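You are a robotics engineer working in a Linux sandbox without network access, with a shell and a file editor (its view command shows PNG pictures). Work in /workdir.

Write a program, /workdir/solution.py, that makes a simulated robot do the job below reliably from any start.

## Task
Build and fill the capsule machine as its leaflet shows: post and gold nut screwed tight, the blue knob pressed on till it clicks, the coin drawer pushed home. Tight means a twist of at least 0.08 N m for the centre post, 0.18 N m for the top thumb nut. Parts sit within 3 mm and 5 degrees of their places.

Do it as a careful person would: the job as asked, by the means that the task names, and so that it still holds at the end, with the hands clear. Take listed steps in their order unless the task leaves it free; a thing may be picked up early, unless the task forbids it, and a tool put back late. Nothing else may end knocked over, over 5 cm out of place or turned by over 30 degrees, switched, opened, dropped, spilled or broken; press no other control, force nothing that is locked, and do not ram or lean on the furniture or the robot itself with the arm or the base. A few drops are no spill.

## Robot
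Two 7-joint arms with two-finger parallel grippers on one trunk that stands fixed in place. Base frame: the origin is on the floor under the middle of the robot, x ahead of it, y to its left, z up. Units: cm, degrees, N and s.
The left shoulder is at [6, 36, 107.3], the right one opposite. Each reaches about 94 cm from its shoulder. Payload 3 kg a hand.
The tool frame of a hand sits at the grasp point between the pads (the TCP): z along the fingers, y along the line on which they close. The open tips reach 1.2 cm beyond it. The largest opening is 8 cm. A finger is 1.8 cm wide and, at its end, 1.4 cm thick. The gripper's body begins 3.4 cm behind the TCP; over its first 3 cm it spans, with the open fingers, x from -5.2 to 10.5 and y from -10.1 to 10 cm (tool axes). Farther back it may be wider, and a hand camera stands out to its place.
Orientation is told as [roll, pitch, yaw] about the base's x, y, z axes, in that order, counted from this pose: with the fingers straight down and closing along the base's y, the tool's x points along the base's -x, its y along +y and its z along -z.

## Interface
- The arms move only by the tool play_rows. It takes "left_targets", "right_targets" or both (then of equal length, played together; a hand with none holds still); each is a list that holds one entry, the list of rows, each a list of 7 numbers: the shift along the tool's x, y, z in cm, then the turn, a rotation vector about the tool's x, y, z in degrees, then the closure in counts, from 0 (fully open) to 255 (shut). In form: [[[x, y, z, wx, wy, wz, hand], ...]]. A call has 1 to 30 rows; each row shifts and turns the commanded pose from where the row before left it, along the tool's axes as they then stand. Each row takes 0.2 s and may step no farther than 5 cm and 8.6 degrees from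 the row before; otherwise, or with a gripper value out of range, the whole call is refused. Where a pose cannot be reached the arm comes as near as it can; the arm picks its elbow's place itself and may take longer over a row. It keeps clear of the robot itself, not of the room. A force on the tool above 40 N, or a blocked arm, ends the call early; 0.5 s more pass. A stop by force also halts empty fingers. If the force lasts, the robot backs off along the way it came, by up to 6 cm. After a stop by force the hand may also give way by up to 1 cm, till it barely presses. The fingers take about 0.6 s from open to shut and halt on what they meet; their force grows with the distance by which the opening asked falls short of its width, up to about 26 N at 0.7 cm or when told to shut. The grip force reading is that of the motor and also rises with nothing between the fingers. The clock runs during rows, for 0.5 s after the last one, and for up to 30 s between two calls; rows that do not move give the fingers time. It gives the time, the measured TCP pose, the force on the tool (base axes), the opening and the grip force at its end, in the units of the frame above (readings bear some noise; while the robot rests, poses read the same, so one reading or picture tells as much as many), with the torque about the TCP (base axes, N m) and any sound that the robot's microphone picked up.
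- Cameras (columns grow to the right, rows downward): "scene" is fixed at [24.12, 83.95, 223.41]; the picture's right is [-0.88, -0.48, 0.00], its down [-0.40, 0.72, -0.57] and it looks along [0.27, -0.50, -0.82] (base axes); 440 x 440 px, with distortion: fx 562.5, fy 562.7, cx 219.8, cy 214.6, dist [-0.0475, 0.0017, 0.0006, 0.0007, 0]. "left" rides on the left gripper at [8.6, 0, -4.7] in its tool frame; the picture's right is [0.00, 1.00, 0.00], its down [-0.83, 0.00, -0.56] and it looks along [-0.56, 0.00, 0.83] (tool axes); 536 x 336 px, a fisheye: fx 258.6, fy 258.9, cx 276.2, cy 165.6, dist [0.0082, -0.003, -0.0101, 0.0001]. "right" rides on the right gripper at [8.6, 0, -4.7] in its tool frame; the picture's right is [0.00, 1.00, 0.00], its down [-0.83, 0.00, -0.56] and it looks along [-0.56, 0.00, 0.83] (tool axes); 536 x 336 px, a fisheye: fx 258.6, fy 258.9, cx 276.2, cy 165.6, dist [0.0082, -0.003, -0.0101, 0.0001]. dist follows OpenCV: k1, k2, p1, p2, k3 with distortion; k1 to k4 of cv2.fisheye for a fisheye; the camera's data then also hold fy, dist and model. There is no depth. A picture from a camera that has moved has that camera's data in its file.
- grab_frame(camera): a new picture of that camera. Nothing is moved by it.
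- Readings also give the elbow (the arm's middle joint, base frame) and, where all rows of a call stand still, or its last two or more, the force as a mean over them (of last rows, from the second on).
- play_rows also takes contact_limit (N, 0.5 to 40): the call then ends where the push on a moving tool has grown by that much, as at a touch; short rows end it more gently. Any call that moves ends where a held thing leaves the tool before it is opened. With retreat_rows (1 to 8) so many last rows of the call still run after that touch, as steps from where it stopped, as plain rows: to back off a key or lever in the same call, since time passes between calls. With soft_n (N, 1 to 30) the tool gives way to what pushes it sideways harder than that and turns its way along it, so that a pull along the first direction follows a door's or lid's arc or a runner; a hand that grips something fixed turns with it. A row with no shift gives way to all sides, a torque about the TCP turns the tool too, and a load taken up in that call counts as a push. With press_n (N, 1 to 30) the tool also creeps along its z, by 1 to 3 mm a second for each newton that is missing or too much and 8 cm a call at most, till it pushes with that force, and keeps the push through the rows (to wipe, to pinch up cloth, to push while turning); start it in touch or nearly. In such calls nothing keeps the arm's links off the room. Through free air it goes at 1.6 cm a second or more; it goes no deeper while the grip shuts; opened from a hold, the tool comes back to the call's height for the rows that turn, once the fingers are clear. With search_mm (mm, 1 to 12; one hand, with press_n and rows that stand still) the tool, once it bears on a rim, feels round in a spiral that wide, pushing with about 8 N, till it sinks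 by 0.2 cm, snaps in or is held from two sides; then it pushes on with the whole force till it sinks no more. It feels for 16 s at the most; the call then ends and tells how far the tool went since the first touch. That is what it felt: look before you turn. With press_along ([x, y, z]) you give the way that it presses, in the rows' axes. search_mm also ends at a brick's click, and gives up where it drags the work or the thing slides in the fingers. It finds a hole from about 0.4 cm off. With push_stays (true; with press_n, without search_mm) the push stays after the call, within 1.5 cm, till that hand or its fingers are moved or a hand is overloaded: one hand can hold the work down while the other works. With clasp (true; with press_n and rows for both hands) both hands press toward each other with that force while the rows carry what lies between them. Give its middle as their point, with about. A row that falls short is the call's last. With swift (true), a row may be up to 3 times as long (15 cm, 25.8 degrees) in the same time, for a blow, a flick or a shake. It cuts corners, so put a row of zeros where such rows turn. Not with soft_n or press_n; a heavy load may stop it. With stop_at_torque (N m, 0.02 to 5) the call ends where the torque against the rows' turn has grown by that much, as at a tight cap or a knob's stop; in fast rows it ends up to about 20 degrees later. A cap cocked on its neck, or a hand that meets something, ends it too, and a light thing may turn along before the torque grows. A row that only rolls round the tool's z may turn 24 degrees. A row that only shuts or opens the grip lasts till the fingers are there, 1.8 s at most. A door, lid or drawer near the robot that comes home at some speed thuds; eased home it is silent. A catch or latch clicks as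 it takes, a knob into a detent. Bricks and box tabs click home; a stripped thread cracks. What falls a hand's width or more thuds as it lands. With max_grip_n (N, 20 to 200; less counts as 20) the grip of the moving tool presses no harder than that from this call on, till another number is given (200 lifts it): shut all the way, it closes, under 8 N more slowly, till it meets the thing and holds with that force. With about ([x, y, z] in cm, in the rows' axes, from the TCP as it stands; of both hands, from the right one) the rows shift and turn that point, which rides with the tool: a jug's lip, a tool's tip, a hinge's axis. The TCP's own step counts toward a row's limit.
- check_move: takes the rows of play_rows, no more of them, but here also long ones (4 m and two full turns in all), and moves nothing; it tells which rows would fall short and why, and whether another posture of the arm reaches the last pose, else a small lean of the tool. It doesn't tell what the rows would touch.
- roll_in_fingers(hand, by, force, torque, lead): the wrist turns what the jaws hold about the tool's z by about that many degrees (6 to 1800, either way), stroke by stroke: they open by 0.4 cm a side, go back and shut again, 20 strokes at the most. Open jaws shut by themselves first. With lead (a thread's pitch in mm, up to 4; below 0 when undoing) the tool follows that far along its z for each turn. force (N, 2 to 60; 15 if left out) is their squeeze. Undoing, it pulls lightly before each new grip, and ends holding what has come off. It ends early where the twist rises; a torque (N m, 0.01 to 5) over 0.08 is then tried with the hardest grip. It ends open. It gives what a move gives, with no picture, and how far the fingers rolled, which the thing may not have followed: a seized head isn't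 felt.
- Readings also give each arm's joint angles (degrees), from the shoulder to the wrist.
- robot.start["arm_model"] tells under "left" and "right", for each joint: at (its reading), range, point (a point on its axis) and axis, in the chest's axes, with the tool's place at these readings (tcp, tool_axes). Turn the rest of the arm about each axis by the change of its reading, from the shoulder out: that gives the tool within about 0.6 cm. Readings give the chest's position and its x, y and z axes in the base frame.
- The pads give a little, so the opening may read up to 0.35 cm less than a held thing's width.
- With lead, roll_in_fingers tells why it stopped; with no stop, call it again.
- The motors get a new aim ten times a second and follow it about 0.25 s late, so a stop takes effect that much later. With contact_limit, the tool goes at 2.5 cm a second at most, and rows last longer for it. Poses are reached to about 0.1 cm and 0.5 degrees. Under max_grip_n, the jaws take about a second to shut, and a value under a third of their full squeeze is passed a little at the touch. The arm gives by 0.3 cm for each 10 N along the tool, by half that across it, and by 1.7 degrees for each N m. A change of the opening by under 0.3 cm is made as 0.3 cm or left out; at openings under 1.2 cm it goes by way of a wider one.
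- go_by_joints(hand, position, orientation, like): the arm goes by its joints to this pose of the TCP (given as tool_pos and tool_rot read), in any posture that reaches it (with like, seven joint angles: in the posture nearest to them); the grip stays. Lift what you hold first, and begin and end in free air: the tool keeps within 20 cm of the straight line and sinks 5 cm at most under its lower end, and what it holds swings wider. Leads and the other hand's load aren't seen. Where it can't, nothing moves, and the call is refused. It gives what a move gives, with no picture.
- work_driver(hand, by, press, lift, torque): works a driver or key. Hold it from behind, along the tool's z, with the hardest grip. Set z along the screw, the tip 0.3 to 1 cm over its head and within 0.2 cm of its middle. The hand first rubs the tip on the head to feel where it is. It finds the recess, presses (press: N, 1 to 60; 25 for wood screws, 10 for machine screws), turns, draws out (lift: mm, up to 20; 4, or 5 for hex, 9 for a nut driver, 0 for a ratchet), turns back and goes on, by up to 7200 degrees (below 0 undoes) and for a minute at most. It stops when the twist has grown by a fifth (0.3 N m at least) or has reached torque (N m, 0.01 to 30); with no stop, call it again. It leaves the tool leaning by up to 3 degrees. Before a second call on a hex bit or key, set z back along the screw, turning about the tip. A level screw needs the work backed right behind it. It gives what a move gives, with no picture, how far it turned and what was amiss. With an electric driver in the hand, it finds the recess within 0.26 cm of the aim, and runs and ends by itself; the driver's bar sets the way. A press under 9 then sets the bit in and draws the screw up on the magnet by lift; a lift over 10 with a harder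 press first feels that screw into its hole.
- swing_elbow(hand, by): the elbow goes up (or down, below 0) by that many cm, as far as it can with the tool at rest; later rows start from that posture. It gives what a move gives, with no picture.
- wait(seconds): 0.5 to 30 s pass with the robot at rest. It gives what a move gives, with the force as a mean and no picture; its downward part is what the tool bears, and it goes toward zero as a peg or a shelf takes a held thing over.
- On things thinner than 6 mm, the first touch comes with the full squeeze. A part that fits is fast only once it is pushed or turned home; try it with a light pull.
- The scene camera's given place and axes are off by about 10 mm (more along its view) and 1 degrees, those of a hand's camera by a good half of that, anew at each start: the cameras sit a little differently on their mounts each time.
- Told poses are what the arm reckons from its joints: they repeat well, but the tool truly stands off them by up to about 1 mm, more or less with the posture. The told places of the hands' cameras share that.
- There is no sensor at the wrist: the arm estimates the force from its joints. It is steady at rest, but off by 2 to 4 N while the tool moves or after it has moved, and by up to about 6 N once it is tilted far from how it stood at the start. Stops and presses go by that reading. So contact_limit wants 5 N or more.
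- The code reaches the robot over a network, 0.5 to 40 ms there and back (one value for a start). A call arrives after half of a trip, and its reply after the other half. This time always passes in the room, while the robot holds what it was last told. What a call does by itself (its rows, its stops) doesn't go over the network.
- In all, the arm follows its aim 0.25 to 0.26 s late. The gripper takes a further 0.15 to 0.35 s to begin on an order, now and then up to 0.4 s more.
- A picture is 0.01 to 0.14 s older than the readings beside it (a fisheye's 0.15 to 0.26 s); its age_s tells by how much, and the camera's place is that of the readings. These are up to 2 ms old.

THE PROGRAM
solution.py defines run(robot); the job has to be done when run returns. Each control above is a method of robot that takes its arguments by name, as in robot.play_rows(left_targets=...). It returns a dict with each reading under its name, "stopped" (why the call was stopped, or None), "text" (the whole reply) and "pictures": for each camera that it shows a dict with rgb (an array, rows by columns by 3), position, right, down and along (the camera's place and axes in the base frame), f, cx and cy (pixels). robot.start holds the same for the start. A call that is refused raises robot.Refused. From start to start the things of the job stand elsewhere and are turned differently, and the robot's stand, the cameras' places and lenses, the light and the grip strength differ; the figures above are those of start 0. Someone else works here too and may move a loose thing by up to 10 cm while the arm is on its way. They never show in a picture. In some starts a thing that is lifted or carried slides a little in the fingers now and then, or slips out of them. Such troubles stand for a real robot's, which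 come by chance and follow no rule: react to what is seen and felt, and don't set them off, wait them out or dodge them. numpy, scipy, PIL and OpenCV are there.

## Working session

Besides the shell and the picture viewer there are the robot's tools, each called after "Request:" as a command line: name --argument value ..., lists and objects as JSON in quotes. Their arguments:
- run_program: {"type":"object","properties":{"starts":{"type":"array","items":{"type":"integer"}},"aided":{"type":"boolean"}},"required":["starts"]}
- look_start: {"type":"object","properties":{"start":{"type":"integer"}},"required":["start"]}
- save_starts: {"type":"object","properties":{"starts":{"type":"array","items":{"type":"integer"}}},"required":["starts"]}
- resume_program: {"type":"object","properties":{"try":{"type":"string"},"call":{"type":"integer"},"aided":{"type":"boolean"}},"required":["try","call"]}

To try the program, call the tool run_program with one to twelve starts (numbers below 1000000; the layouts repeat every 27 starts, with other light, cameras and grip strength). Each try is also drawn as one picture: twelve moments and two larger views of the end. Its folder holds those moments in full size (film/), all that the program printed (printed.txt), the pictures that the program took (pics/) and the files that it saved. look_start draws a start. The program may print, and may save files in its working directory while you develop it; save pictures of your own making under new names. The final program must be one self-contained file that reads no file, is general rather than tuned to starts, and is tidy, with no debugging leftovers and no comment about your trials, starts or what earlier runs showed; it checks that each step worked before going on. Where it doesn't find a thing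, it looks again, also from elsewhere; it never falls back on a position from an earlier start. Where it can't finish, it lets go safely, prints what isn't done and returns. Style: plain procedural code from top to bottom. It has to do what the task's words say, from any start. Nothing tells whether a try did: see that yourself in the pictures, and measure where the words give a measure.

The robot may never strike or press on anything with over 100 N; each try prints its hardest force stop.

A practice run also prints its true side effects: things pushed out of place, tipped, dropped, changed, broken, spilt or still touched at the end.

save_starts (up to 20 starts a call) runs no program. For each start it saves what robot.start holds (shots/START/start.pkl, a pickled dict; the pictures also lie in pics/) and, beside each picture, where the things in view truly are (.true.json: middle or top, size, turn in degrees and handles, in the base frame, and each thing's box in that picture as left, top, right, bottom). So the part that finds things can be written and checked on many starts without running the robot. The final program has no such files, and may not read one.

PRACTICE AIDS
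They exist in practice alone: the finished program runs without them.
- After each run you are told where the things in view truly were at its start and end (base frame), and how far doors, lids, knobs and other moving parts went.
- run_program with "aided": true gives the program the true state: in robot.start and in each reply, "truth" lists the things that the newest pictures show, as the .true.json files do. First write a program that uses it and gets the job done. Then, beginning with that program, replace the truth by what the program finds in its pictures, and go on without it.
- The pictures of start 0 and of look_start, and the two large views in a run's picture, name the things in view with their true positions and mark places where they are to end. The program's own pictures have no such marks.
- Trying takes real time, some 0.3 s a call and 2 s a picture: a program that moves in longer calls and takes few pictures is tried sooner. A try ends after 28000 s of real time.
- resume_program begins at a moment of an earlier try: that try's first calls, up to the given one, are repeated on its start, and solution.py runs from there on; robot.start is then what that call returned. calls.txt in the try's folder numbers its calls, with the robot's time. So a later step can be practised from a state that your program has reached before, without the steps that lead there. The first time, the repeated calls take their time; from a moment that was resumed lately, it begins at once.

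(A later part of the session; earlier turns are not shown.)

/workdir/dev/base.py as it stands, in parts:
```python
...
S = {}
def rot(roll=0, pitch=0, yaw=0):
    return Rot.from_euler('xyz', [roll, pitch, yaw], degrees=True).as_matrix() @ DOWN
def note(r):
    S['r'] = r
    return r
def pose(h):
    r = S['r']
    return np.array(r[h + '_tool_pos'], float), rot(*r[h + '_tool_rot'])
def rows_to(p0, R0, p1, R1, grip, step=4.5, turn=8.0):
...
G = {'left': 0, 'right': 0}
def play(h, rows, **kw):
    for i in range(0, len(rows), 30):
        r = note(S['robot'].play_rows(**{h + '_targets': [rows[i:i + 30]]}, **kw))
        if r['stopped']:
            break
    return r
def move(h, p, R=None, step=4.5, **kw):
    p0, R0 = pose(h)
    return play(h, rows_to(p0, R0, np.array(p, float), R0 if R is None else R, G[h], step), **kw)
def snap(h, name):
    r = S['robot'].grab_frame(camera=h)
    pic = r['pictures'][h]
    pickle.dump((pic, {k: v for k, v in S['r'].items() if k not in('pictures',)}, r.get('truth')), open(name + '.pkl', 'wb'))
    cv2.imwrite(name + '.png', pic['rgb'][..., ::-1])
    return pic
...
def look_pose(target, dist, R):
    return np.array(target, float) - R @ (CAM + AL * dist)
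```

View /workdir/pics/m.png

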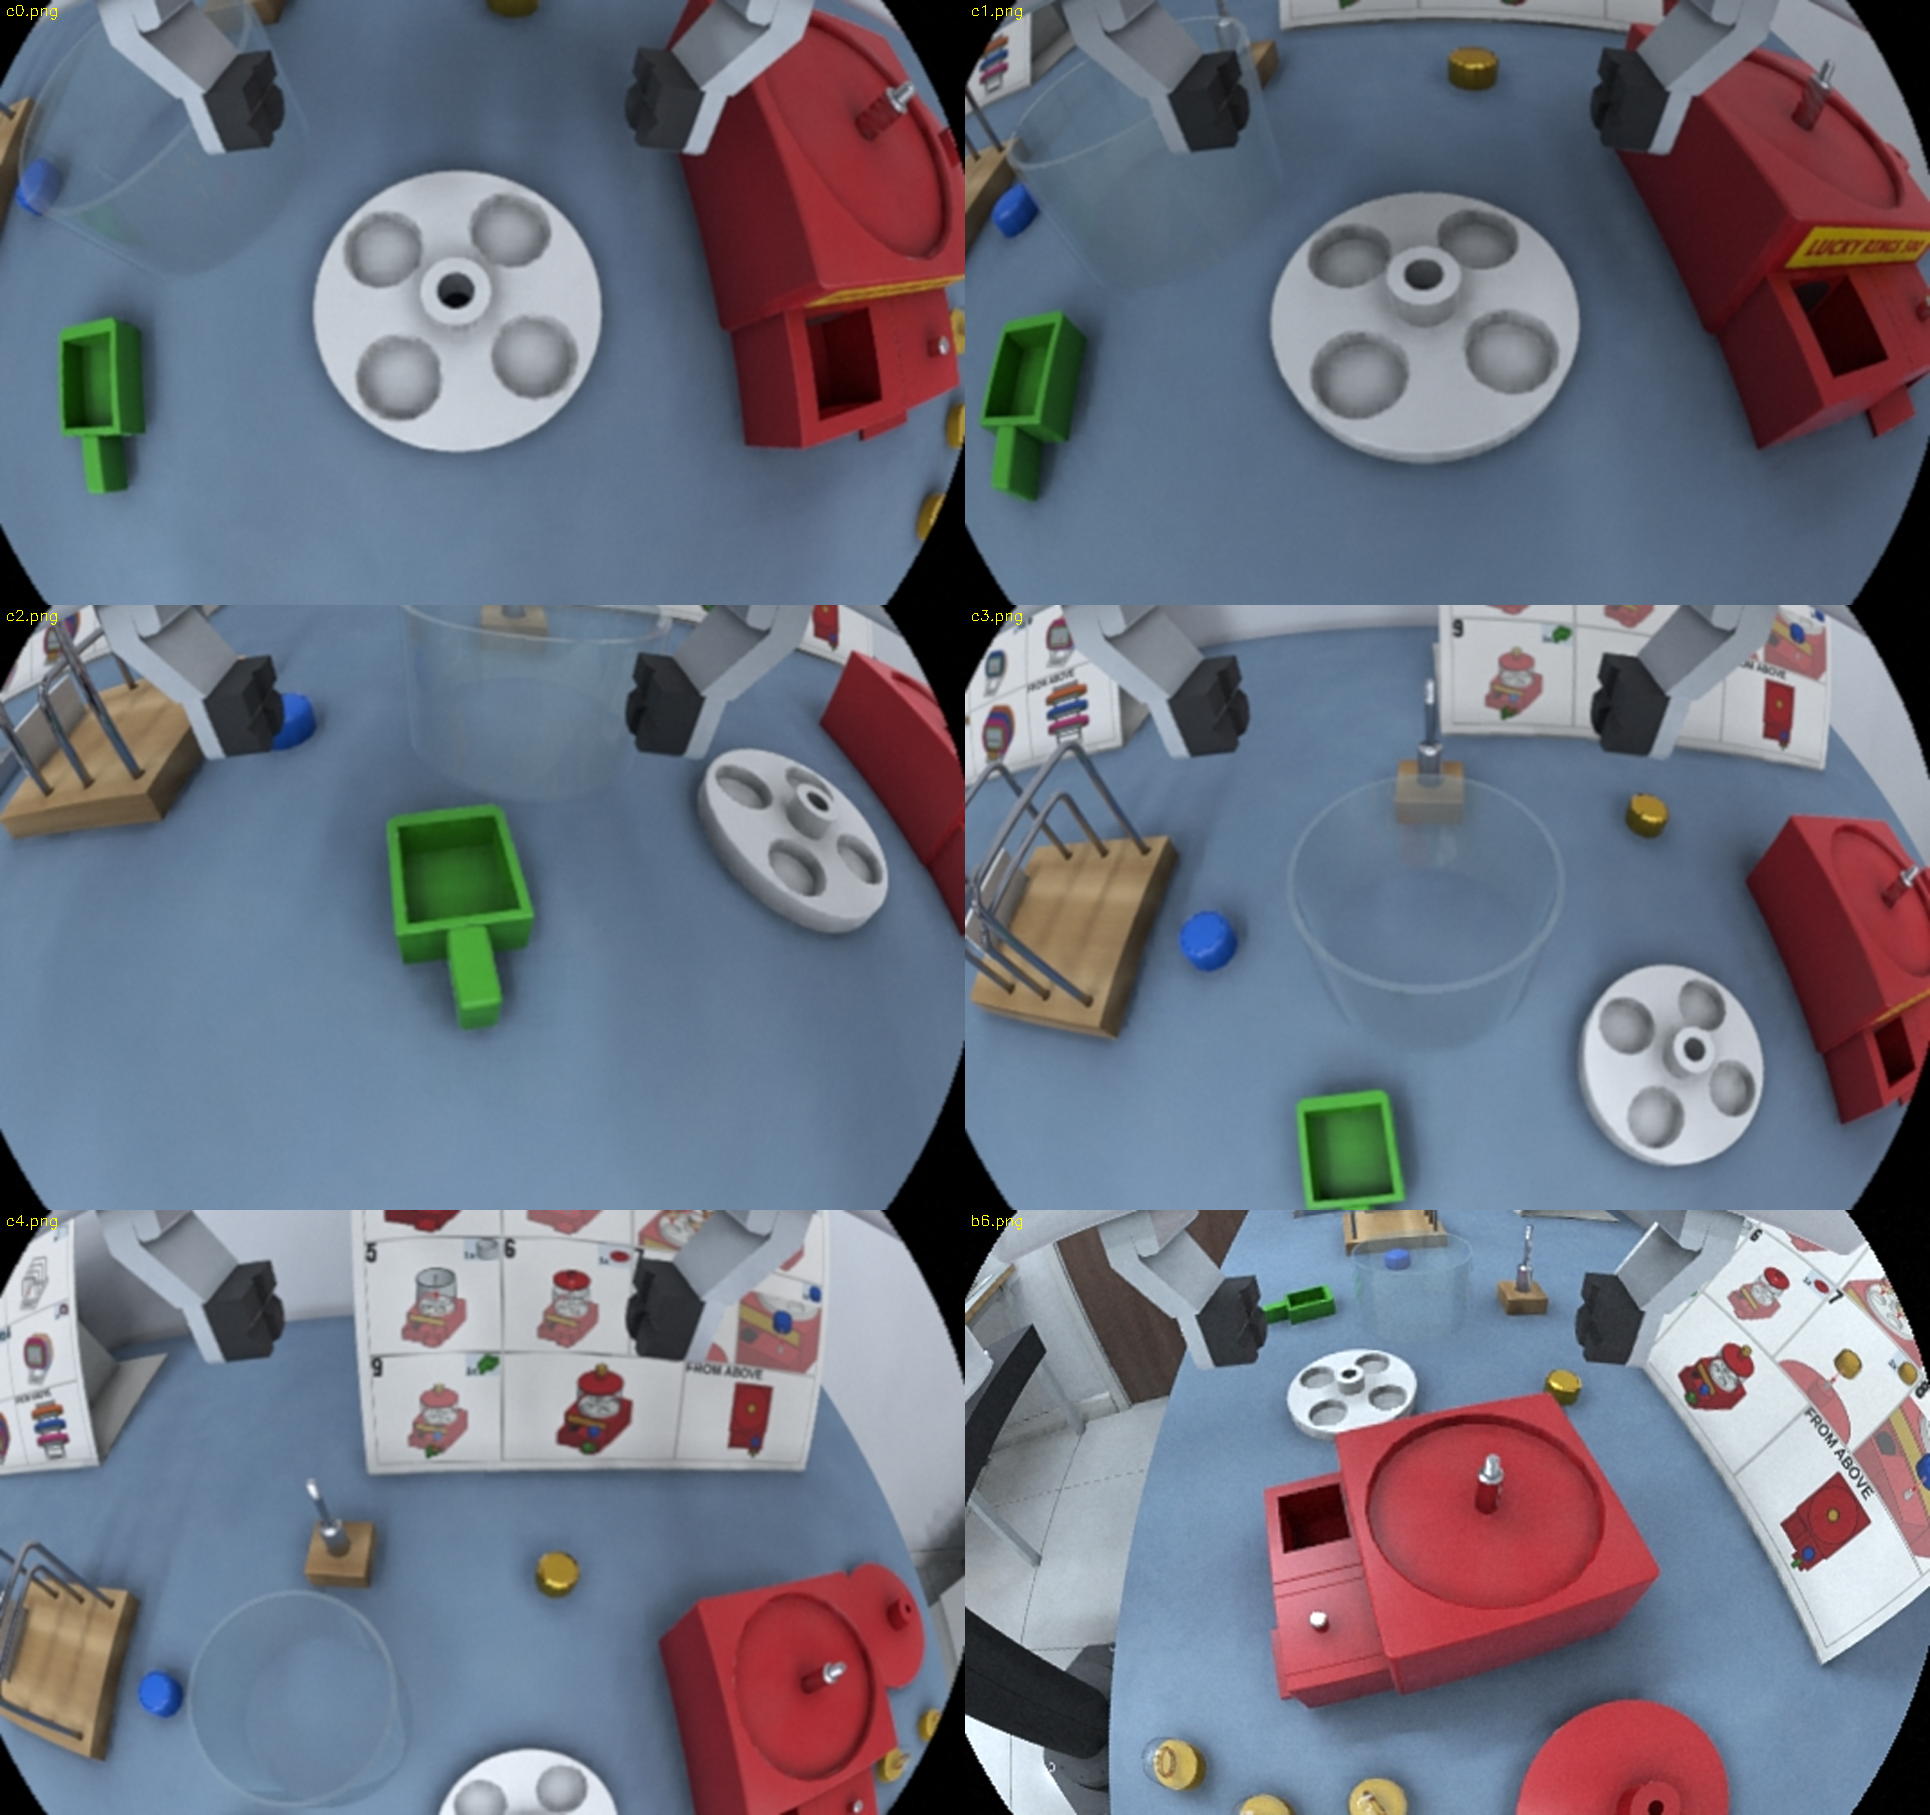

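```bash
cd /workdir; cat > dev/truth.py <<'EOF'
import json,numpy as np
def things(i):
    seen={}
    for c in ['scene','left','right']:
        for t in json.load(open(f'/workdir/shots/{i}/pics/000_{c}.true.json'))['things']:
            seen[(t['name'],tuple(t['centre']))]=t
    return list(seen.values())
EOF
cd dev; python3 -c "
from truth import *
for i in range(14):
    s=f'{i:2d} '
    for t in things(i):
        c=np.array(t['centre'][:2]); n=t['name']
        if 'hoop' in n or 'ring' in n or 'holder' in n: continue
        if 'base' in n:
            a=np.radians(t['yaw']+90); c=c+3.15*np.array([np.cos(a),np.sin(a)]); s+=str(c.round(1))+str(t['yaw']+90)
        s+=' %s L%.0f R%.0f |'%(n.split()[-1],np.hypot(*(c-[6,36])),np.hypot(*(c-[6,-36])))
    print(s)
"
cd ..; python3 -c "
import cv2,numpy as np
a=cv2.imread('runs/003_start0/l1.png')[::-1,::-1]; b=cv2.imread('runs/003_start0/l3.png')[::-1,::-1]; c=cv2.imread('runs/003_start0/b3.png')[::-1,::-1]
z=lambda i,s:cv2.resize(i,None,fx=s,fy=s,interpolation=cv2.INTER_LANCZOS4)
d=cv2.imread('runs/003_start0/l4.png')[::-1,::-1]
cv2.imwrite('pics/z1.png',np.vstack([np.hstack([z(a[10:110,90:190],8),z(d[215:315,40:140],8)]),np.hstack([z(c[130:230,360:460],8),z(c[55:155,215:315],8)])]))
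"
```

```text
 0 [78.1 -5.9]6.0 base L83 R78 | wheel L70 R81 | tube L74 R94 | lid L96 R78 | drawer L61 R87 | post L85 R103 | nut L87 R94 | knob L72 R102 |
 1 [80.  -5.5]-3.0 base L85 R80 | wheel L65 R78 | tube L79 R96 | lid L97 R79 | drawer L62 R88 | post L72 R100 | nut L80 R88 | knob L55 R90 |
 2 [78.7 -5. ]5.0 base L84 R79 | wheel L68 R80 | tube L78 R95 | lid L96 R77 | drawer L64 R87 | post L71 R99 | nut L82 R89 | knob L53 R86 |
 3 [76.4 -5.1]0.0 base L82 R77 | wheel L68 R79 | tube L80 R97 | lid L96 R77 | drawer L65 R87 | post L83 R108 | nut L88 R95 | knob L67 R96 |
 4 [78.4 -6.2]-4.0 base L84 R78 | wheel L70 R79 | tube L78 R95 | lid L96 R77 | drawer L56 R82 | post L72 R100 | nut L81 R86 | knob L68 R89 |
 5 [76.2 -6.6]-9.0 base L82 R76 | wheel L65 R77 | tube L80 R98 | lid L95 R75 | drawer L63 R88 | post L77 R104 | nut L86 R93 | knob L56 R79 |
 6 [75.9 -6.8]-7.0 base L82 R76 | wheel L67 R78 | tube L74 R94 | lid L95 R76 | drawer L55 R82 | post L73 R101 | nut L83 R90 | knob L57 R90 |
 7 [76.6 -6. ]3.0 base L82 R77 | wheel L65 R77 | tube L75 R94 | lid L95 R75 | drawer L61 R86 | post L84 R107 | nut L84 R89 | knob L64 R97 |
 8 [77.5 -5.2]8.0 base L83 R78 | wheel L65 R78 | tube L79 R95 | lid L98 R80 | drawer L64 R89 | post L76 R103 | nut L84 R89 | knob L63 R95 |
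 9 [75.3 -4.8]-2.0 base L80 R76 | wheel L68 R79 | tube L79 R99 | lid L100 R84 | drawer L60 R86 | post L85 R111 | nut L80 R87 | knob L65 R96 |
10 [80.7 -5.9]8.0 base L86 R81 | wheel L68 R77 | tube L75 R96 | lid L96 R76 | drawer L57 R79 | post L78 R105 | nut L82 R91 | knob L65 R90 |
11 [77.8 -5.3]5.0 base L83 R78 | wheel L65 R77 | tube L78 R97 | lid L98 R79 | drawer L66 R90 | post L79 R107 | nut L79 R90 | knob L57 R87 |
12 [80.8 -5.2]8.0 base L85 R81 | wheel L67 R79 | tube L80 R96 | lid L94 R75 | drawer L62 R87 | post L76 R102 | nut L88 R93 | knob L63 R95 |
13 [81.  -4.9]-3.0 base L85 R81 | wheel L63 R77 | tube L74 R95 | lid L98 R80 | drawer L61 R86 | post L85 R107 | nut L79 R87 | knob L58 R90 |
```

View /workdir/pics/z1.png

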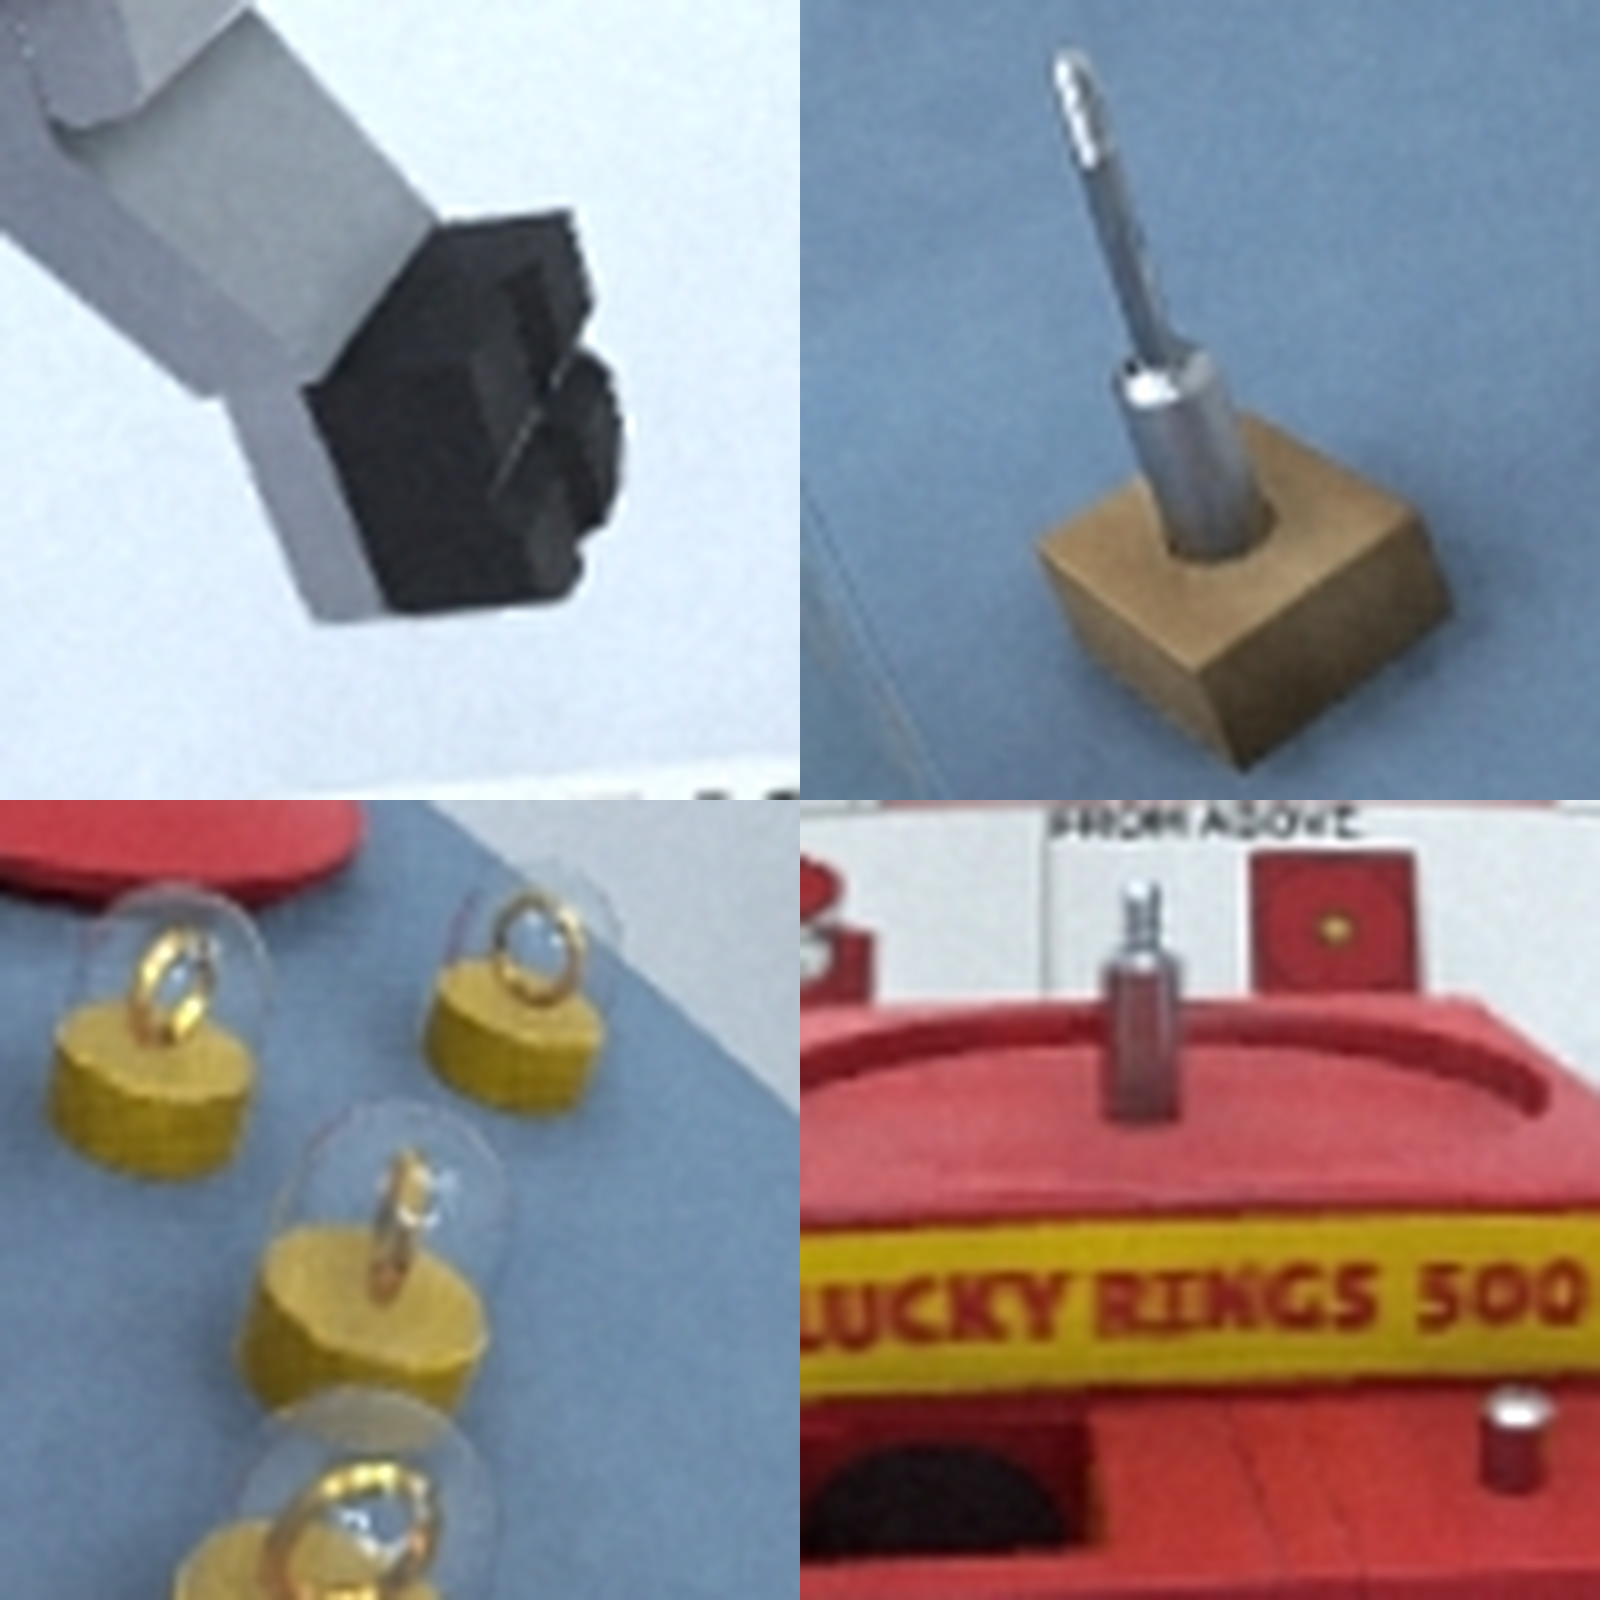

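```bash
cd /workdir; cat > dev/e1.py <<'EOF'
def T(name):
    r=S['robot'].grab_frame(camera='scene')
    return [t for t in r['truth'] if name in t['name']]
def show(r,h,tag=''):
    print(tag,'stop',r['stopped'],'pos',r[h+'_tool_pos'],r[h+'_tool_rot'],'F',r[h+'_ft_force'],'M',r[h+'_moment'],'w',r[h+'_width'],r[h+'_grip_force'],'q',r[h+'_joint angles'])
    extra=[l for l in r['text'].split('\n') if not l.startswith(('left','right','chest','t:'))]
    if extra: print('   ',extra)
def grip(h,g,n=1,**kw):
    G[h]=g
    return play(h,[[0,0,0,0,0,0,g]]*n,**kw)
def run(robot):
    S['robot'] = robot; note(robot.start)
    import inspect
    print([a for a in dir(robot) if not a.startswith('_')])
    h='right'
    p0,R0=pose(h)
    for p,a in [([78,-6,87],(0,0,0)),([82,-5,87],(0,0,0)),([78,-6,87],(0,0,180)),([84,-5,80],(0,-20,20))]:
        r=robot.check_move(right_targets=[rows_to(p0,R0,np.array(p,float),rot(*a),0,20,30)])
        print(p,a,r)
    show(move(h,[78.1,-5.9,95],rot(0,0,6)),h)
    show(grip(h,150),h)
    show(move(h,[78.1,-5.9,83],contact_limit=6),h,'down')
    snap(h,'a')
    show(move(h,[78.1,-5.9,79],step=0.3,contact_limit=6),h,'down')
    p=pose(h)[0]
    show(move(h,p+[0,0,0.5]),h)
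    show(grip(h,255),h,'grip')
    snap(h,'b')
    show(move(h,p+[-1,0,0.5],step=0.2),h,'drag')
    print(T('base'))
    show(move(h,p+[-3,0,0.5],step=0.3),h,'drag')
    print(T('base'))
    show(move(h,p+[-3,0,2],step=0.3),h,'lift')
    show(note(robot.wait(seconds=1)),h)
    print(T('base'))
    snap(h,'c')
    show(move(h,p+[-3,0,0.5],step=0.3),h,'lower')
    show(grip(h,100),h)
    show(move(h,p+[-3,0,10]),h)
EOF
cat dev/base.py dev/e1.py > solution.py
```

```text
(no output)
```

Request:
run_program --starts '[0]' --aided true

```text
start 0: the program ran to its end; ended at 24 s after 23 calls; force stops 0; side effects: none; picture: runs/004_start0/film.png
truly, at the start (base frame, cm): capsule machine base middle [75.0, -6.2, 78.8], turned -84.0 degrees; capsule wheel middle [71.7, 11.0, 75.2], turned -80.0 degrees; ring capsule middle [70.4, -18.9, 75.7], turned 118.0 degrees; ring capsule middle [72.0, -26.1, 75.7], turned -157.0 degrees; ring capsule middle [59.6, -16.2, 75.7], turned 82.0 degrees; ring capsule middle [64.6, -19.3, 75.7], turned 154.0 degrees; hopper tube middle [78.6, 23.7, 77.6], turned -91.0 degrees; hopper lid middle [82.6, -22.2, 75.9], turned -96.0 degrees; coin drawer middle [66.7, 26.6, 74.9], turned -80.0 degrees; centre post middle [90.3, 23.6, 78.9], turned -92.0 degrees; top thumb nut middle [88.9, 8.4, 74.9], turned -67.0 degrees; turn knob middle [78.5, 36.0, 74.9], turned -74.0 degrees; tall wire hoop middle [79.0, 42.6, 80.3], turned 0.0 degrees; low wire hoop middle [79.0, 46.1, 78.5], turned 0.0 degrees; tall wire hoop middle [79.0, 50.2, 80.3], turned 0.0 degrees
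truly, at the end (base frame, cm): capsule machine base middle [72.1, -6.2, 78.8], turned -82.0 degrees; capsule wheel middle [71.7, 11.0, 75.2], turned -80.0 degrees; ring capsule middle [70.4, -18.9, 75.7], turned 118.0 degrees; ring capsule middle [72.0, -26.1, 75.7], turned -157.0 degrees; ring capsule middle [59.6, -16.2, 75.7], turned 82.0 degrees; ring capsule middle [64.6, -19.3, 75.7], turned 154.0 degrees; hopper tube middle [78.6, 23.7, 77.6], turned -91.0 degrees; hopper lid middle [82.6, -22.2, 75.9], turned -96.0 degrees; coin drawer middle [66.7, 26.6, 74.9], turned -80.0 degrees; centre post middle [90.3, 23.6, 78.9], turned -92.0 degrees; top thumb nut middle [88.9, 8.4, 74.9], turned -67.0 degrees; turn knob middle [78.5, 36.0, 74.9], turned -74.0 degrees; capsule machine leaflet middle [108.6, 2.2, 87.3], turned -88.0 degrees; post holder middle [90.3, 23.6, 75.0], turned -92.0 degrees; tall wire hoop middle [79.0, 42.6, 80.3], turned 0.0 degrees; low wire hoop middle [79.0, 46.1, 78.5], turned 0.0 degrees
 0.0 q [18.4, 53.4, 7.8, 54.7, -6.5, 72.2, 19.1]
down stop None pos [78.09, -5.87, 83.02] [0.1, -0.1, 6.0] F [1.4, 0.5, -1.0] M [-0.09, 0.19, 0.03] w 3.31 0.1 q [18.7, 61.8, 7.0, 57.4, -7.0, 61.0, 19.4]
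down stop stopped in row 9 (right hand): the force on the tool changed by as much as was asked; the commanded pose now lies on the row's line, as far along as the tool got pos [78.02, -5.86, 81.24] [0.0, -0.1, 6.0] F [0.9, 2.2, -1.8] M [-0.27, 0.19, 0.02] w 3.31 0.1 q [18.8, 63.5, 6.8, 56.9, -7.0, 59.9, 19.4]
    ["stopped in row 9 (right hand): the force on the tool changed by as much as was asked; the commanded pose now lies on the row's line, as far along as the tool got"]
 stop None pos [78.02, -5.88, 81.73] [0.1, -0.1, 6.0] F [2.3, 2.7, -2.9] M [-0.36, 0.32, -0.11] w 3.31 0.1 q [18.8, 62.9, 6.8, 57.3, -7.0, 60.0, 19.4]
grip stop None pos [78.02, -5.91, 81.73] [0.0, -0.1, 6.0] F [2.6, 1.8, -2.4] M [-0.36, 0.34, -0.11] w 1.19 25.8 q [18.8, 62.9, 6.8, 57.3, -7.0, 60.1, 19.4]
drag stop None pos [77.26, -5.88, 81.72] [0.0, -0.1, 5.9] F [4.8, -0.1, -1.4] M [-0.18, -0.05, -0.07] w 1.19 26.0 q [18.8, 60.7, 6.8, 61.3, -7.1, 58.3, 19.9]
[{'name': 'capsule machine base', 'centre': [74.2, -6.2, 78.8], 'size': [13.4, 19.7, 9.6], 'yaw': -84.0, 'tilt': 0, 'foot_top_z': [74.0, 83.5]}]
drag stop None pos [75.0, -5.83, 81.71] [0.0, -0.2, 6.0] F [7.2, 1.4, -2.6] M [-0.1, 0.4, -0.03] w 1.19 26.4 q [18.8, 55.4, 6.9, 71.3, -7.2, 53.6, 21.0]
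[{'name': 'capsule machine base', 'centre': [72.0, -6.2, 78.8], 'size': [13.4, 19.7, 9.6], 'yaw': -82.0, 'tilt': 0, 'foot_top_z': [74.0, 83.5]}]
lift stop None pos [74.9, -5.86, 83.26] [-0.1, 0.0, 6.0] F [0.5, -0.1, -11.6] M [-0.05, 0.07, -0.14] w 1.19 25.8 q [18.7, 53.7, 7.0, 71.8, -7.0, 54.9, 21.0]
 stop None pos [74.85, -5.87, 83.17] [-0.1, 0.1, 6.0] F [2.1, -0.3, -13.3] M [0.07, 0.19, -0.11] w 1.19 25.9 q [18.8, 53.8, 7.0, 71.9, -7.1, 54.9, 21.0]
[{'name': 'capsule machine base', 'centre': [71.9, -6.3, 80.2], 'size': [13.4, 19.7, 9.6], 'yaw': -82.0, 'tilt': 0, 'foot_top_z': [75.4, 85.0]}]
lower stop None pos [75.06, -5.85, 81.77] [-0.1, 0.1, 6.0] F [3.0, 1.0, -12.6] M [-0.11, 0.24, 0.04] w 1.19 26.1 q [18.8, 55.6, 6.9, 70.7, -7.1, 54.2, 21.0]
 stop None pos [75.07, -5.84, 81.82] [-0.1, 0.0, 6.0] F [3.0, 1.9, -0.7] M [-0.12, 0.38, 0.01] w 4.9 0.1 q [18.9, 55.6, 6.9, 70.6, -7.1, 54.2, 20.9]
 stop None pos [74.91, -5.92, 91.1] [-0.1, 0.1, 6.0] F [1.3, 0.0, -3.3] M [0.01, 0.14, 0.02] w 4.9 0.1 q [18.5, 47.2, 7.4, 71.3, -6.2, 62.0, 20.6]
```

```bash
cd /workdir; cat $(ls -d runs/* | tail -1)/printed.txt
```

```text
['Refused', 'start']
[78, -6, 87] (0, 0, 0) {'stopped': None, 'text': 'every row is in reach', 'every row is in reach': '', 'truth': [{'name': 'capsule machine base', 'centre': [75.0, -6.2, 78.8], 'size': [13.4, 19.7, 9.6], 'yaw': -84.0, 'tilt': 0, 'foot_top_z': [74.0, 83.5]}, {'name': 'capsule wheel', 'centre': [71.7, 11.0, 75.2], 'size': [10.6, 10.6, 2.5], 'yaw': -80.0, 'tilt': 0, 'foot_top_z': [74.0, 76.5]}, {'name': 'ring capsule', 'centre': [70.4, -18.9, 75.7], 'size': [2.8, 2.8, 3.5], 'yaw': 118.0, 'tilt': 0, 'foot_top_z': [74.0, 77.5]}, {'name': 'ring capsule', 'centre': [72.0, -26.1, 75.7], 'size': [2.8, 2.8, 3.5], 'yaw': -157.0, 'tilt': 0, 'foot_top_z':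 [74.0, 77.5]}, {'name': 'ring capsule', 'centre': [59.6, -16.2, 75.7], 'size': [2.8, 2.8, 3.5], 'yaw': 82.0, 'tilt': 0, 'foot_top_z': [74.0, 77.5]}, {'name': 'ring capsule', 'centre': [64.6, -19.3, 75.7], 'size': [2.8, 2.8, 3.5], 'yaw': 154.0, 'tilt': 0, 'foot_top_z': [74.0, 77.5]}, {'name': 'hopper tube', 'centre': [78.6, 23.7, 77.6], 'size': [11.6, 11.6, 7.2], 'yaw': -91.0, 'tilt': 0, 'foot_top_z': [74.0, 81.2]}, {'name': 'hopper lid', 'centre': [82.6, -22.2, 75.9], 'size': [12.0, 12.0, 3.9], 'yaw': -96.0, 'tilt': 0, 'foot_top_z': [74.0, 77.9]}, {'name': 'coin drawer', 'centre': [66.7, 26.6, 74.9], 'size': [4.1, 7.4, 1.9], 'yaw': -80.0, 'tilt': 0, 'foot_top_z': [74.0, 75.9]}, {'name': 'centre post', 'centre': [90.3, 23.6, 78.9], 'size': [1.6, 1.6, 8.9], 'yaw': -92.0, 'tilt': 0, 'foot_top_z': [74.5, 83.4]}, {'name': 'top thumb nut', 'centre': [88.9, 8.4, 74.9], 'size': [3.0, 3.0, 1.8], 'yaw': -67.0, 'tilt': 0, 'foot_top_z': [74.0, 75.8]}, {'name': 'turn knob', 'centre': [78.5, 36.0, 74.9], 'size': [3.2, 3.2, 1.8], 'yaw': -74.0, 'tilt': 0, 'foot_top_z': [74.0, 75.8]}, {'name': 'tall wire hoop', 'centre': [79.0, 42.6, 80.3], 'size': [11.6, 0.6, 11.5], 'yaw': 0.0, 'tilt': 3, 'foot_top_z': [74.5, 86.0]}, {'name': 'low wire hoop', 'centre': [79.0, 46.1, 78.5], 'size': [11.6, 0.6, 8.1], 'yaw': 0.0, 'tilt': 0, 'foot_top_z': [74.5, 82.6]}, {'name': 'tall wire hoop', 'centre': [79.0, 50.2, 80.3], 'size': [11.6, 0.6, 11.5], 'yaw': 0.0, 'tilt': 3, 'foot_top_z': [74.5, 86.0]}], 'pictures': {}}
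[82, -5, 87] (0, 0, 0) {'stopped': None, 'text': 'right hand would fall short: row 2 (row 2: the arm is stretched; short by 1.7 cm and 0.0 degrees; no clear posture reaches the last pose from here; it does with the tool turned by [21.0, -21.0, 0.0] degrees about the base axes)', 'right hand would fall short': 'row 2 (row 2: the arm is stretched; short by 1.7 cm and 0.0 degrees; no clear posture reaches the last pose from here; it does with the tool turned by [21.0, -21.0, 0.0] degrees about the base axes)', 'truth': [{'name': 'capsule machine base', 'centre': [75.0, -6.2, 78.8], 'size': [13.4, 19.7, 9.6], 'yaw': -84.0, 'tilt': 0, 'foot_top_z': [74.0, 83.5]}, {'name': 'capsule wheel', 'centre': [71.7, 11.0, 75.2], 'size': [10.6, 10.6, 2.5], 'yaw': -80.0, 'tilt': 0, 'foot_top_z': [74.0, 76.5]}, {'name': 'ring capsule', 'centre': [70.4, -18.9, 75.7], 'size': [2.8, 2.8, 3.5], 'yaw': 118.0, 'tilt': 0, 'foot_top_z': [74.0, 77.5]}, {'name': 'ring capsule', 'centre': [72.0, -26.1, 75.7], 'size': [2.8, 2.8, 3.5], 'yaw': -157.0, 'tilt': 0, 'foot_top_z': [74.0, 77.5]}, {'name': 'ring capsule', 'centre': [59.6, -16.2, 75.7], 'size': [2.8, 2.8, 3.5], 'yaw': 82.0, 'tilt': 0, 'foot_top_z': [74.0, 77.5]}, {'name': 'ring capsule', 'centre': [64.6, -19.3, 75.7], 'size': [2.8, 2.8, 3.5], 'yaw': 154.0, 'tilt': 0, 'foot_top_z': [74.0, 77.5]}, {'name': 'hopper tube', 'centre': [78.6, 23.7, 77.6], 'size': [11.6, 11.6, 7.2], 'yaw': -91.0, 'tilt': 0, 'foot_top_z': [74.0, 81.2]}, {'name': 'hopper lid', 'centre': [82.6, -22.2, 75.9], 'size': [12.0, 12.0, 3.9], 'yaw': -96.0, 'tilt': 0, 'foot_top_z': [74.0, 77.9]}, {'name': 'coin drawer', 'centre': [66.7, 26.6, 74.9], 'size': [4.1, 7.4, 1.9], 'yaw': -80.0, 'tilt': 0, 'foot_top_z': [74.0, 75.9]}, {'name': 'centre post', 'centre': [90.3, 23.6, 78.9],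 'size': [1.6, 1.6, 8.9], 'yaw': -92.0, 'tilt': 0, 'foot_top_z': [74.5, 83.4]}, {'name': 'top thumb nut', 'centre': [88.9, 8.4, 74.9], 'size': [3.0, 3.0, 1.8], 'yaw': -67.0, 'tilt': 0, 'foot_top_z': [74.0, 75.8]}, {'name': 'turn knob', 'centre': [78.5, 36.0, 74.9], 'size': [3.2, 3.2, 1.8], 'yaw': -74.0, 'tilt': 0, 'foot_top_z': [74.0, 75.8]}, {'name': 'tall wire hoop', 'centre': [79.0, 42.6, 80.3], 'size': [11.6, 0.6, 11.5], 'yaw': 0.0, 'tilt': 3, 'foot_top_z': [74.5, 86.0]}, {'name': 'low wire hoop', 'centre': [79.0, 46.1, 78.5], 'size': [11.6, 0.6, 8.1], 'yaw': 0.0, 'tilt': 0, 'foot_top_z': [74.5, 82.6]}, {'name': 'tall wire hoop', 'centre': [79.0, 50.2, 80.3], 'size': [11.6, 0.6, 11.5], 'yaw': 0.0, 'tilt': 3, 'foot_top_z': [74.5, 86.0]}], 'pictures': {}}
[78, -6, 87] (0, 0, 180) {'stopped': None, 'text': 'every row is in reach', 'every row is in reach': '', 'truth': [{'name': 'capsule machine base', 'centre': [75.0, -6.2, 78.8], 'size': [13.4, 19.7, 9.6], 'yaw': -84.0, 'tilt': 0, 'foot_top_z': [74.0, 83.5]}, {'name': 'capsule wheel', 'centre': [71.7, 11.0, 75.2], 'size': [10.6, 10.6, 2.5], 'yaw': -80.0, 'tilt': 0, 'foot_top_z': [74.0, 76.5]}, {'name': 'ring capsule', 'centre': [70.4, -18.9, 75.7], 'size': [2.8, 2.8, 3.5], 'yaw': 118.0, 'tilt': 0, 'foot_top_z': [74.0, 77.5]}, {'name': 'ring capsule', 'centre': [72.0, -26.1, 75.7], 'size': [2.8, 2.8, 3.5], 'yaw': -157.0, 'tilt': 0, 'foot_top_z': [74.0, 77.5]}, {'name': 'ring capsule', 'centre': [59.6, -16.2, 75.7], 'size': [2.8, 2.8, 3.5], 'yaw': 82.0, 'tilt': 0, 'foot_top_z': [74.0, 77.5]}, {'name': 'ring capsule', 'centre': [64.6, -19.3, 75.7], 'size': [2.8, 2.8, 3.5], 'yaw': 154.0, 'tilt': 0, 'foot_top_z': [74.0, 77.5]}, {'name': 'hopper tube', 'centre': [78.6, 23.7, 77.6], 'size': [11.6, 11.6, 7.2], 'yaw': -91.0, 'tilt':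 0, 'foot_top_z': [74.0, 81.2]}, {'name': 'hopper lid', 'centre': [82.6, -22.2, 75.9], 'size': [12.0, 12.0, 3.9], 'yaw': -96.0, 'tilt': 0, 'foot_top_z': [74.0, 77.9]}, {'name': 'coin drawer', 'centre': [66.7, 26.6, 74.9], 'size': [4.1, 7.4, 1.9], 'yaw': -80.0, 'tilt': 0, 'foot_top_z': [74.0, 75.9]}, {'name': 'centre post', 'centre': [90.3, 23.6, 78.9], 'size': [1.6, 1.6, 8.9], 'yaw': -92.0, 'tilt': 0, 'foot_top_z': [74.5, 83.4]}, {'name': 'top thumb nut', 'centre': [88.9, 8.4, 74.9], 'size': [3.0, 3.0, 1.8], 'yaw': -67.0, 'tilt': 0, 'foot_top_z': [74.0, 75.8]}, {'name': 'turn knob', 'centre': [78.5, 36.0, 74.9], 'size': [3.2, 3.2, 1.8], 'yaw': -74.0, 'tilt': 0, 'foot_top_z': [74.0, 75.8]}, {'name': 'tall wire hoop', 'centre': [79.0, 42.6, 80.3], 'size': [11.6, 0.6, 11.5], 'yaw': 0.0, 'tilt': 3, 'foot_top_z': [74.5, 86.0]}, {'name': 'low wire hoop', 'centre': [79.0, 46.1, 78.5], 'size': [11.6, 0.6, 8.1], 'yaw': 0.0, 'tilt': 0, 'foot_top_z': [74.5, 82.6]}, {'name': 'tall wire hoop', 'centre': [79.0, 50.2, 80.3], 'size': [11.6, 0.6, 11.5], 'yaw': 0.0, 'tilt': 3, 'foot_top_z': [74.5, 86.0]}], 'pictures': {}}
[84, -5, 80] (0, -20, 20) {'stopped': None, 'text': 'every row is in reach', 'every row is in reach': '', 'truth': [{'name': 'capsule machine base', 'centre': [75.0, -6.2, 78.8], 'size': [13.4, 19.7, 9.6], 'yaw': -84.0, 'tilt': 0, 'foot_top_z': [74.0, 83.5]}, {'name': 'capsule wheel', 'centre': [71.7, 11.0, 75.2], 'size': [10.6, 10.6, 2.5], 'yaw': -80.0, 'tilt': 0, 'foot_top_z': [74.0, 76.5]}, {'name': 'ring capsule', 'centre': [70.4, -18.9, 75.7], 'size': [2.8, 2.8, 3.5], 'yaw': 118.0, 'tilt': 0, 'foot_top_z': [74.0, 77.5]}, {'name': 'ring capsule', 'centre': [72.0, -26.1, 75.7], 'size': [2.8, 2.8, 3.5], 'yaw': -157.0, 'tilt': 0, 'foot_top_z': [74.0, 77.5]}, {'name': 'ring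 capsule', 'centre': [59.6, -16.2, 75.7], 'size': [2.8, 2.8, 3.5], 'yaw': 82.0, 'tilt': 0, 'foot_top_z': [74.0, 77.5]}, {'name': 'ring capsule', 'centre': [64.6, -19.3, 75.7], 'size': [2.8, 2.8, 3.5], 'yaw': 154.0, 'tilt': 0, 'foot_top_z': [74.0, 77.5]}, {'name': 'hopper tube', 'centre': [78.6, 23.7, 77.6], 'size': [11.6, 11.6, 7.2], 'yaw': -91.0, 'tilt': 0, 'foot_top_z': [74.0, 81.2]}, {'name': 'hopper lid', 'centre': [82.6, -22.2, 75.9], 'size': [12.0, 12.0, 3.9], 'yaw': -96.0, 'tilt': 0, 'foot_top_z': [74.0, 77.9]}, {'name': 'coin drawer', 'centre': [66.7, 26.6, 74.9], 'size': [4.1, 7.4, 1.9], 'yaw': -80.0, 'tilt': 0, 'foot_top_z': [74.0, 75.9]}, {'name': 'centre post', 'centre': [90.3, 23.6, 78.9], 'size': [1.6, 1.6, 8.9], 'yaw': -92.0, 'tilt': 0, 'foot_top_z': [74.5, 83.4]}, {'name': 'top thumb nut', 'centre': [88.9, 8.4, 74.9], 'size': [3.0, 3.0, 1.8], 'yaw': -67.0, 'tilt': 0, 'foot_top_z': [74.0, 75.8]}, {'name': 'turn knob', 'centre': [78.5, 36.0, 74.9], 'size': [3.2, 3.2, 1.8], 'yaw': -74.0, 'tilt': 0, 'foot_top_z': [74.0, 75.8]}, {'name': 'tall wire hoop', 'centre': [79.0, 42.6, 80.3], 'size': [11.6, 0.6, 11.5], 'yaw': 0.0, 'tilt': 3, 'foot_top_z': [74.5, 86.0]}, {'name': 'low wire hoop', 'centre': [79.0, 46.1, 78.5], 'size': [11.6, 0.6, 8.1], 'yaw': 0.0, 'tilt': 0, 'foot_top_z': [74.5, 82.6]}, {'name': 'tall wire hoop', 'centre': [79.0, 50.2, 80.3], 'size': [11.6, 0.6, 11.5], 'yaw': 0.0, 'tilt': 3, 'foot_top_z': [74.5, 86.0]}], 'pictures': {}}
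 stop None pos [78.08, -5.85, 94.94] [0.0, 0.0, 6.0] F [1.5, 0.3, -1.9] M [-0.06, 0.21, -0.07] w 8.0 0.1 q [18.5, 53.5, 7.8, 54.7, -6.5, 72.2, 19.1]
 stop None pos [78.13, -5.94, 94.99] [0.1, -0.1, 6.0] F [1.6, 1.3, -2.7] M [-0.19, 0.25, -0.04] w 3.31 0.0 q [18.4, 53.4, 7.8, 54.7, -6.5, 72.2, 19.1]
down stop None pos [78.09, -5.87, 83.02] [0.1, -0.1, 6.0] F [1.4, 0.5, -1.0] M [-0.09, 0.19, 0.03] w 3.31 0.1 q [18.7, 61.8, 7.0, 57.4, -7.0, 61.0, 19.4]
down stop stopped in row 9 (right hand): the force on the tool changed by as much as was asked; the commanded pose now lies on the row's line, as far along as the tool got pos [78.02, -5.86, 81.24] [0.0, -0.1, 6.0] F [0.9, 2.2, -1.8] M [-0.27, 0.19, 0.02] w 3.31 0.1 q [18.8, 63.5, 6.8, 56.9, -7.0, 59.9, 19.4]
    ["stopped in row 9 (right hand): the force on the tool changed by as much as was asked; the commanded pose now lies on the row's line, as far along as the tool got"]
 stop None pos [78.02, -5.88, 81.73] [0.1, -0.1, 6.0] F [2.3, 2.7, -2.9] M [-0.36, 0.32, -0.11] w 3.31 0.1 q [18.8, 62.9, 6.8, 57.3, -7.0, 60.0, 19.4]
grip stop None pos [78.02, -5.91, 81.73] [0.0, -0.1, 6.0] F [2.6, 1.8, -2.4] M [-0.36, 0.34, -0.11] w 1.19 25.8 q [18.8, 62.9, 6.8, 57.3, -7.0, 60.1, 19.4]
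drag stop None pos [77.26, -5.88, 81.72] [0.0, -0.1, 5.9] F [4.8, -0.1, -1.4] M [-0.18, -0.05, -0.07] w 1.19 26.0 q [18.8, 60.7, 6.8, 61.3, -7.1, 58.3, 19.9]
[{'name': 'capsule machine base', 'centre': [74.2, -6.2, 78.8], 'size': [13.4, 19.7, 9.6], 'yaw': -84.0, 'tilt': 0, 'foot_top_z': [74.0, 83.5]}]
drag stop None pos [75.0, -5.83, 81.71] [0.0, -0.2, 6.0] F [7.2, 1.4, -2.6] M [-0.1, 0.4, -0.03] w 1.19 26.4 q [18.8, 55.4, 6.9, 71.3, -7.2, 53.6, 21.0]
[{'name': 'capsule machine base', 'centre': [72.0, -6.2, 78.8], 'size': [13.4, 19.7, 9.6], 'yaw': -82.0, 'tilt': 0, 'foot_top_z': [74.0, 83.5]}]
lift stop None pos [74.9, -5.86, 83.26] [-0.1, 0.0, 6.0] F [0.5, -0.1, -11.6] M [-0.05, 0.07, -0.14] w 1.19 25.8 q [18.7, 53.7, 7.0, 71.8, -7.0, 54.9, 21.0]
 stop None pos [74.85, -5.87, 83.17] [-0.1, 0.1, 6.0] F [2.1, -0.3, -13.3] M [0.07, 0.19, -0.11] w 1.19 25.9 q [18.8, 53.8, 7.0, 71.9, -7.1, 54.9, 21.0]
[{'name': 'capsule machine base', 'centre': [71.9, -6.3, 80.2], 'size': [13.4, 19.7, 9.6], 'yaw': -82.0, 'tilt': 0, 'foot_top_z': [75.4, 85.0]}]
lower stop None pos [75.06, -5.85, 81.77] [-0.1, 0.1, 6.0] F [3.0, 1.0, -12.6] M [-0.11, 0.24, 0.04] w 1.19 26.1 q [18.8, 55.6, 6.9, 70.7, -7.1, 54.2, 21.0]
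 stop None pos [75.07, -5.84, 81.82] [-0.1, 0.0, 6.0] F [3.0, 1.9, -0.7] M [-0.12, 0.38, 0.01] w 4.9 0.1 q [18.9, 55.6, 6.9, 70.6, -7.1, 54.2, 20.9]
 stop None pos [74.91, -5.92, 91.1] [-0.1, 0.1, 6.0] F [1.3, 0.0, -3.3] M [0.01, 0.14, 0.02] w 4.9 0.1 q [18.5, 47.2, 7.4, 71.3, -6.2, 62.0, 20.6]
```

```bash
cd /workdir; cat > dev/e1.py <<'EOF'
def run(robot):
    S['robot'] = robot; note(robot.start)
    move('left', [50, 40, 110])
    h='right'
    k=0
    for t,d,a in [([72,-6,79],24,(0,0,0)),([72,-6,79],24,(0,0,70)),([72,-6,79],24,(0,0,-50)),([72,-6,79],22,(0,0,110)),([70,-6,79],19,(0,15,20)),([68,-6,77],17,(0,-10,10)),([66,-9,76],16,(0,-25,0)),([66,-9,76],16,(0,-15,50)),([76,-6,81],17,(0,0,10)),([76,-6,81],17,(0,0,90)),
                  ([64.6,-19.3,75.5],14,(0,0,0)),([64.6,-19.3,75.5],14,(0,0,90)),([59.6,-16.2,75.5],13,(0,-20,0)),([82.6,-22.2,76],15,(0,0,0)),([82.6,-22.2,76],17,(0,-20,0)),([82.6,-22.2,76],17,(0,-10,40))]:
        R=rot(*a)
        p=look_pose(t,d,R)
        move(h,[*pose(h)[0][:2],92]); move(h,[p[0],p[1],92],R)
        r = move(h, p, R); note(robot.wait(seconds=0.5))
        snap(h, 'r%d'%k); k+=1
    move(h,[*pose(h)[0][:2],100]); move(h,[55,-35,105],rot())
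    h='left'
    k=0
    for t,d,a in [([71.7,11,75],15,(0,0,0)),([71.7,11,75],17,(0,-20,-20)),([71.7,11,75],20,(0,0,-80)),([66.7,26.6,75],14,(0,0,0)),([66.7,26.6,75],14,(0,0,-80)),([66.7,26.6,75],15,(0,-20,0)),([78.6,23.7,78],20,(0,0,0)),([78.6,23.7,78],21,(0,0,-70)),([78.5,36,75],18,(0,0,0)),([78.5,36,75],22,(0,0,60)),([88.9,8.4,75],16,(0,-15,-20)),([90.3,23.6,80],16,(0,-20,-10)),([90.3,23.6,80],17,(0,-20,-50)),([72,-6,79],26,(0,0,-20)),([72,-6,79],26,(0,0,-80))]:
        R=rot(*a)
        p=look_pose(t,d,R)
        move(h,[*pose(h)[0][:2],93]); move(h,[p[0],p[1],93],R)
        r = move(h, p, R); note(robot.wait(seconds=0.5))
        snap(h, 'l%d'%k); k+=1
    move(h,[*pose(h)[0][:2],100])
EOF
cat dev/base.py dev/e1.py > solution.py
```

```text
(no output)
```

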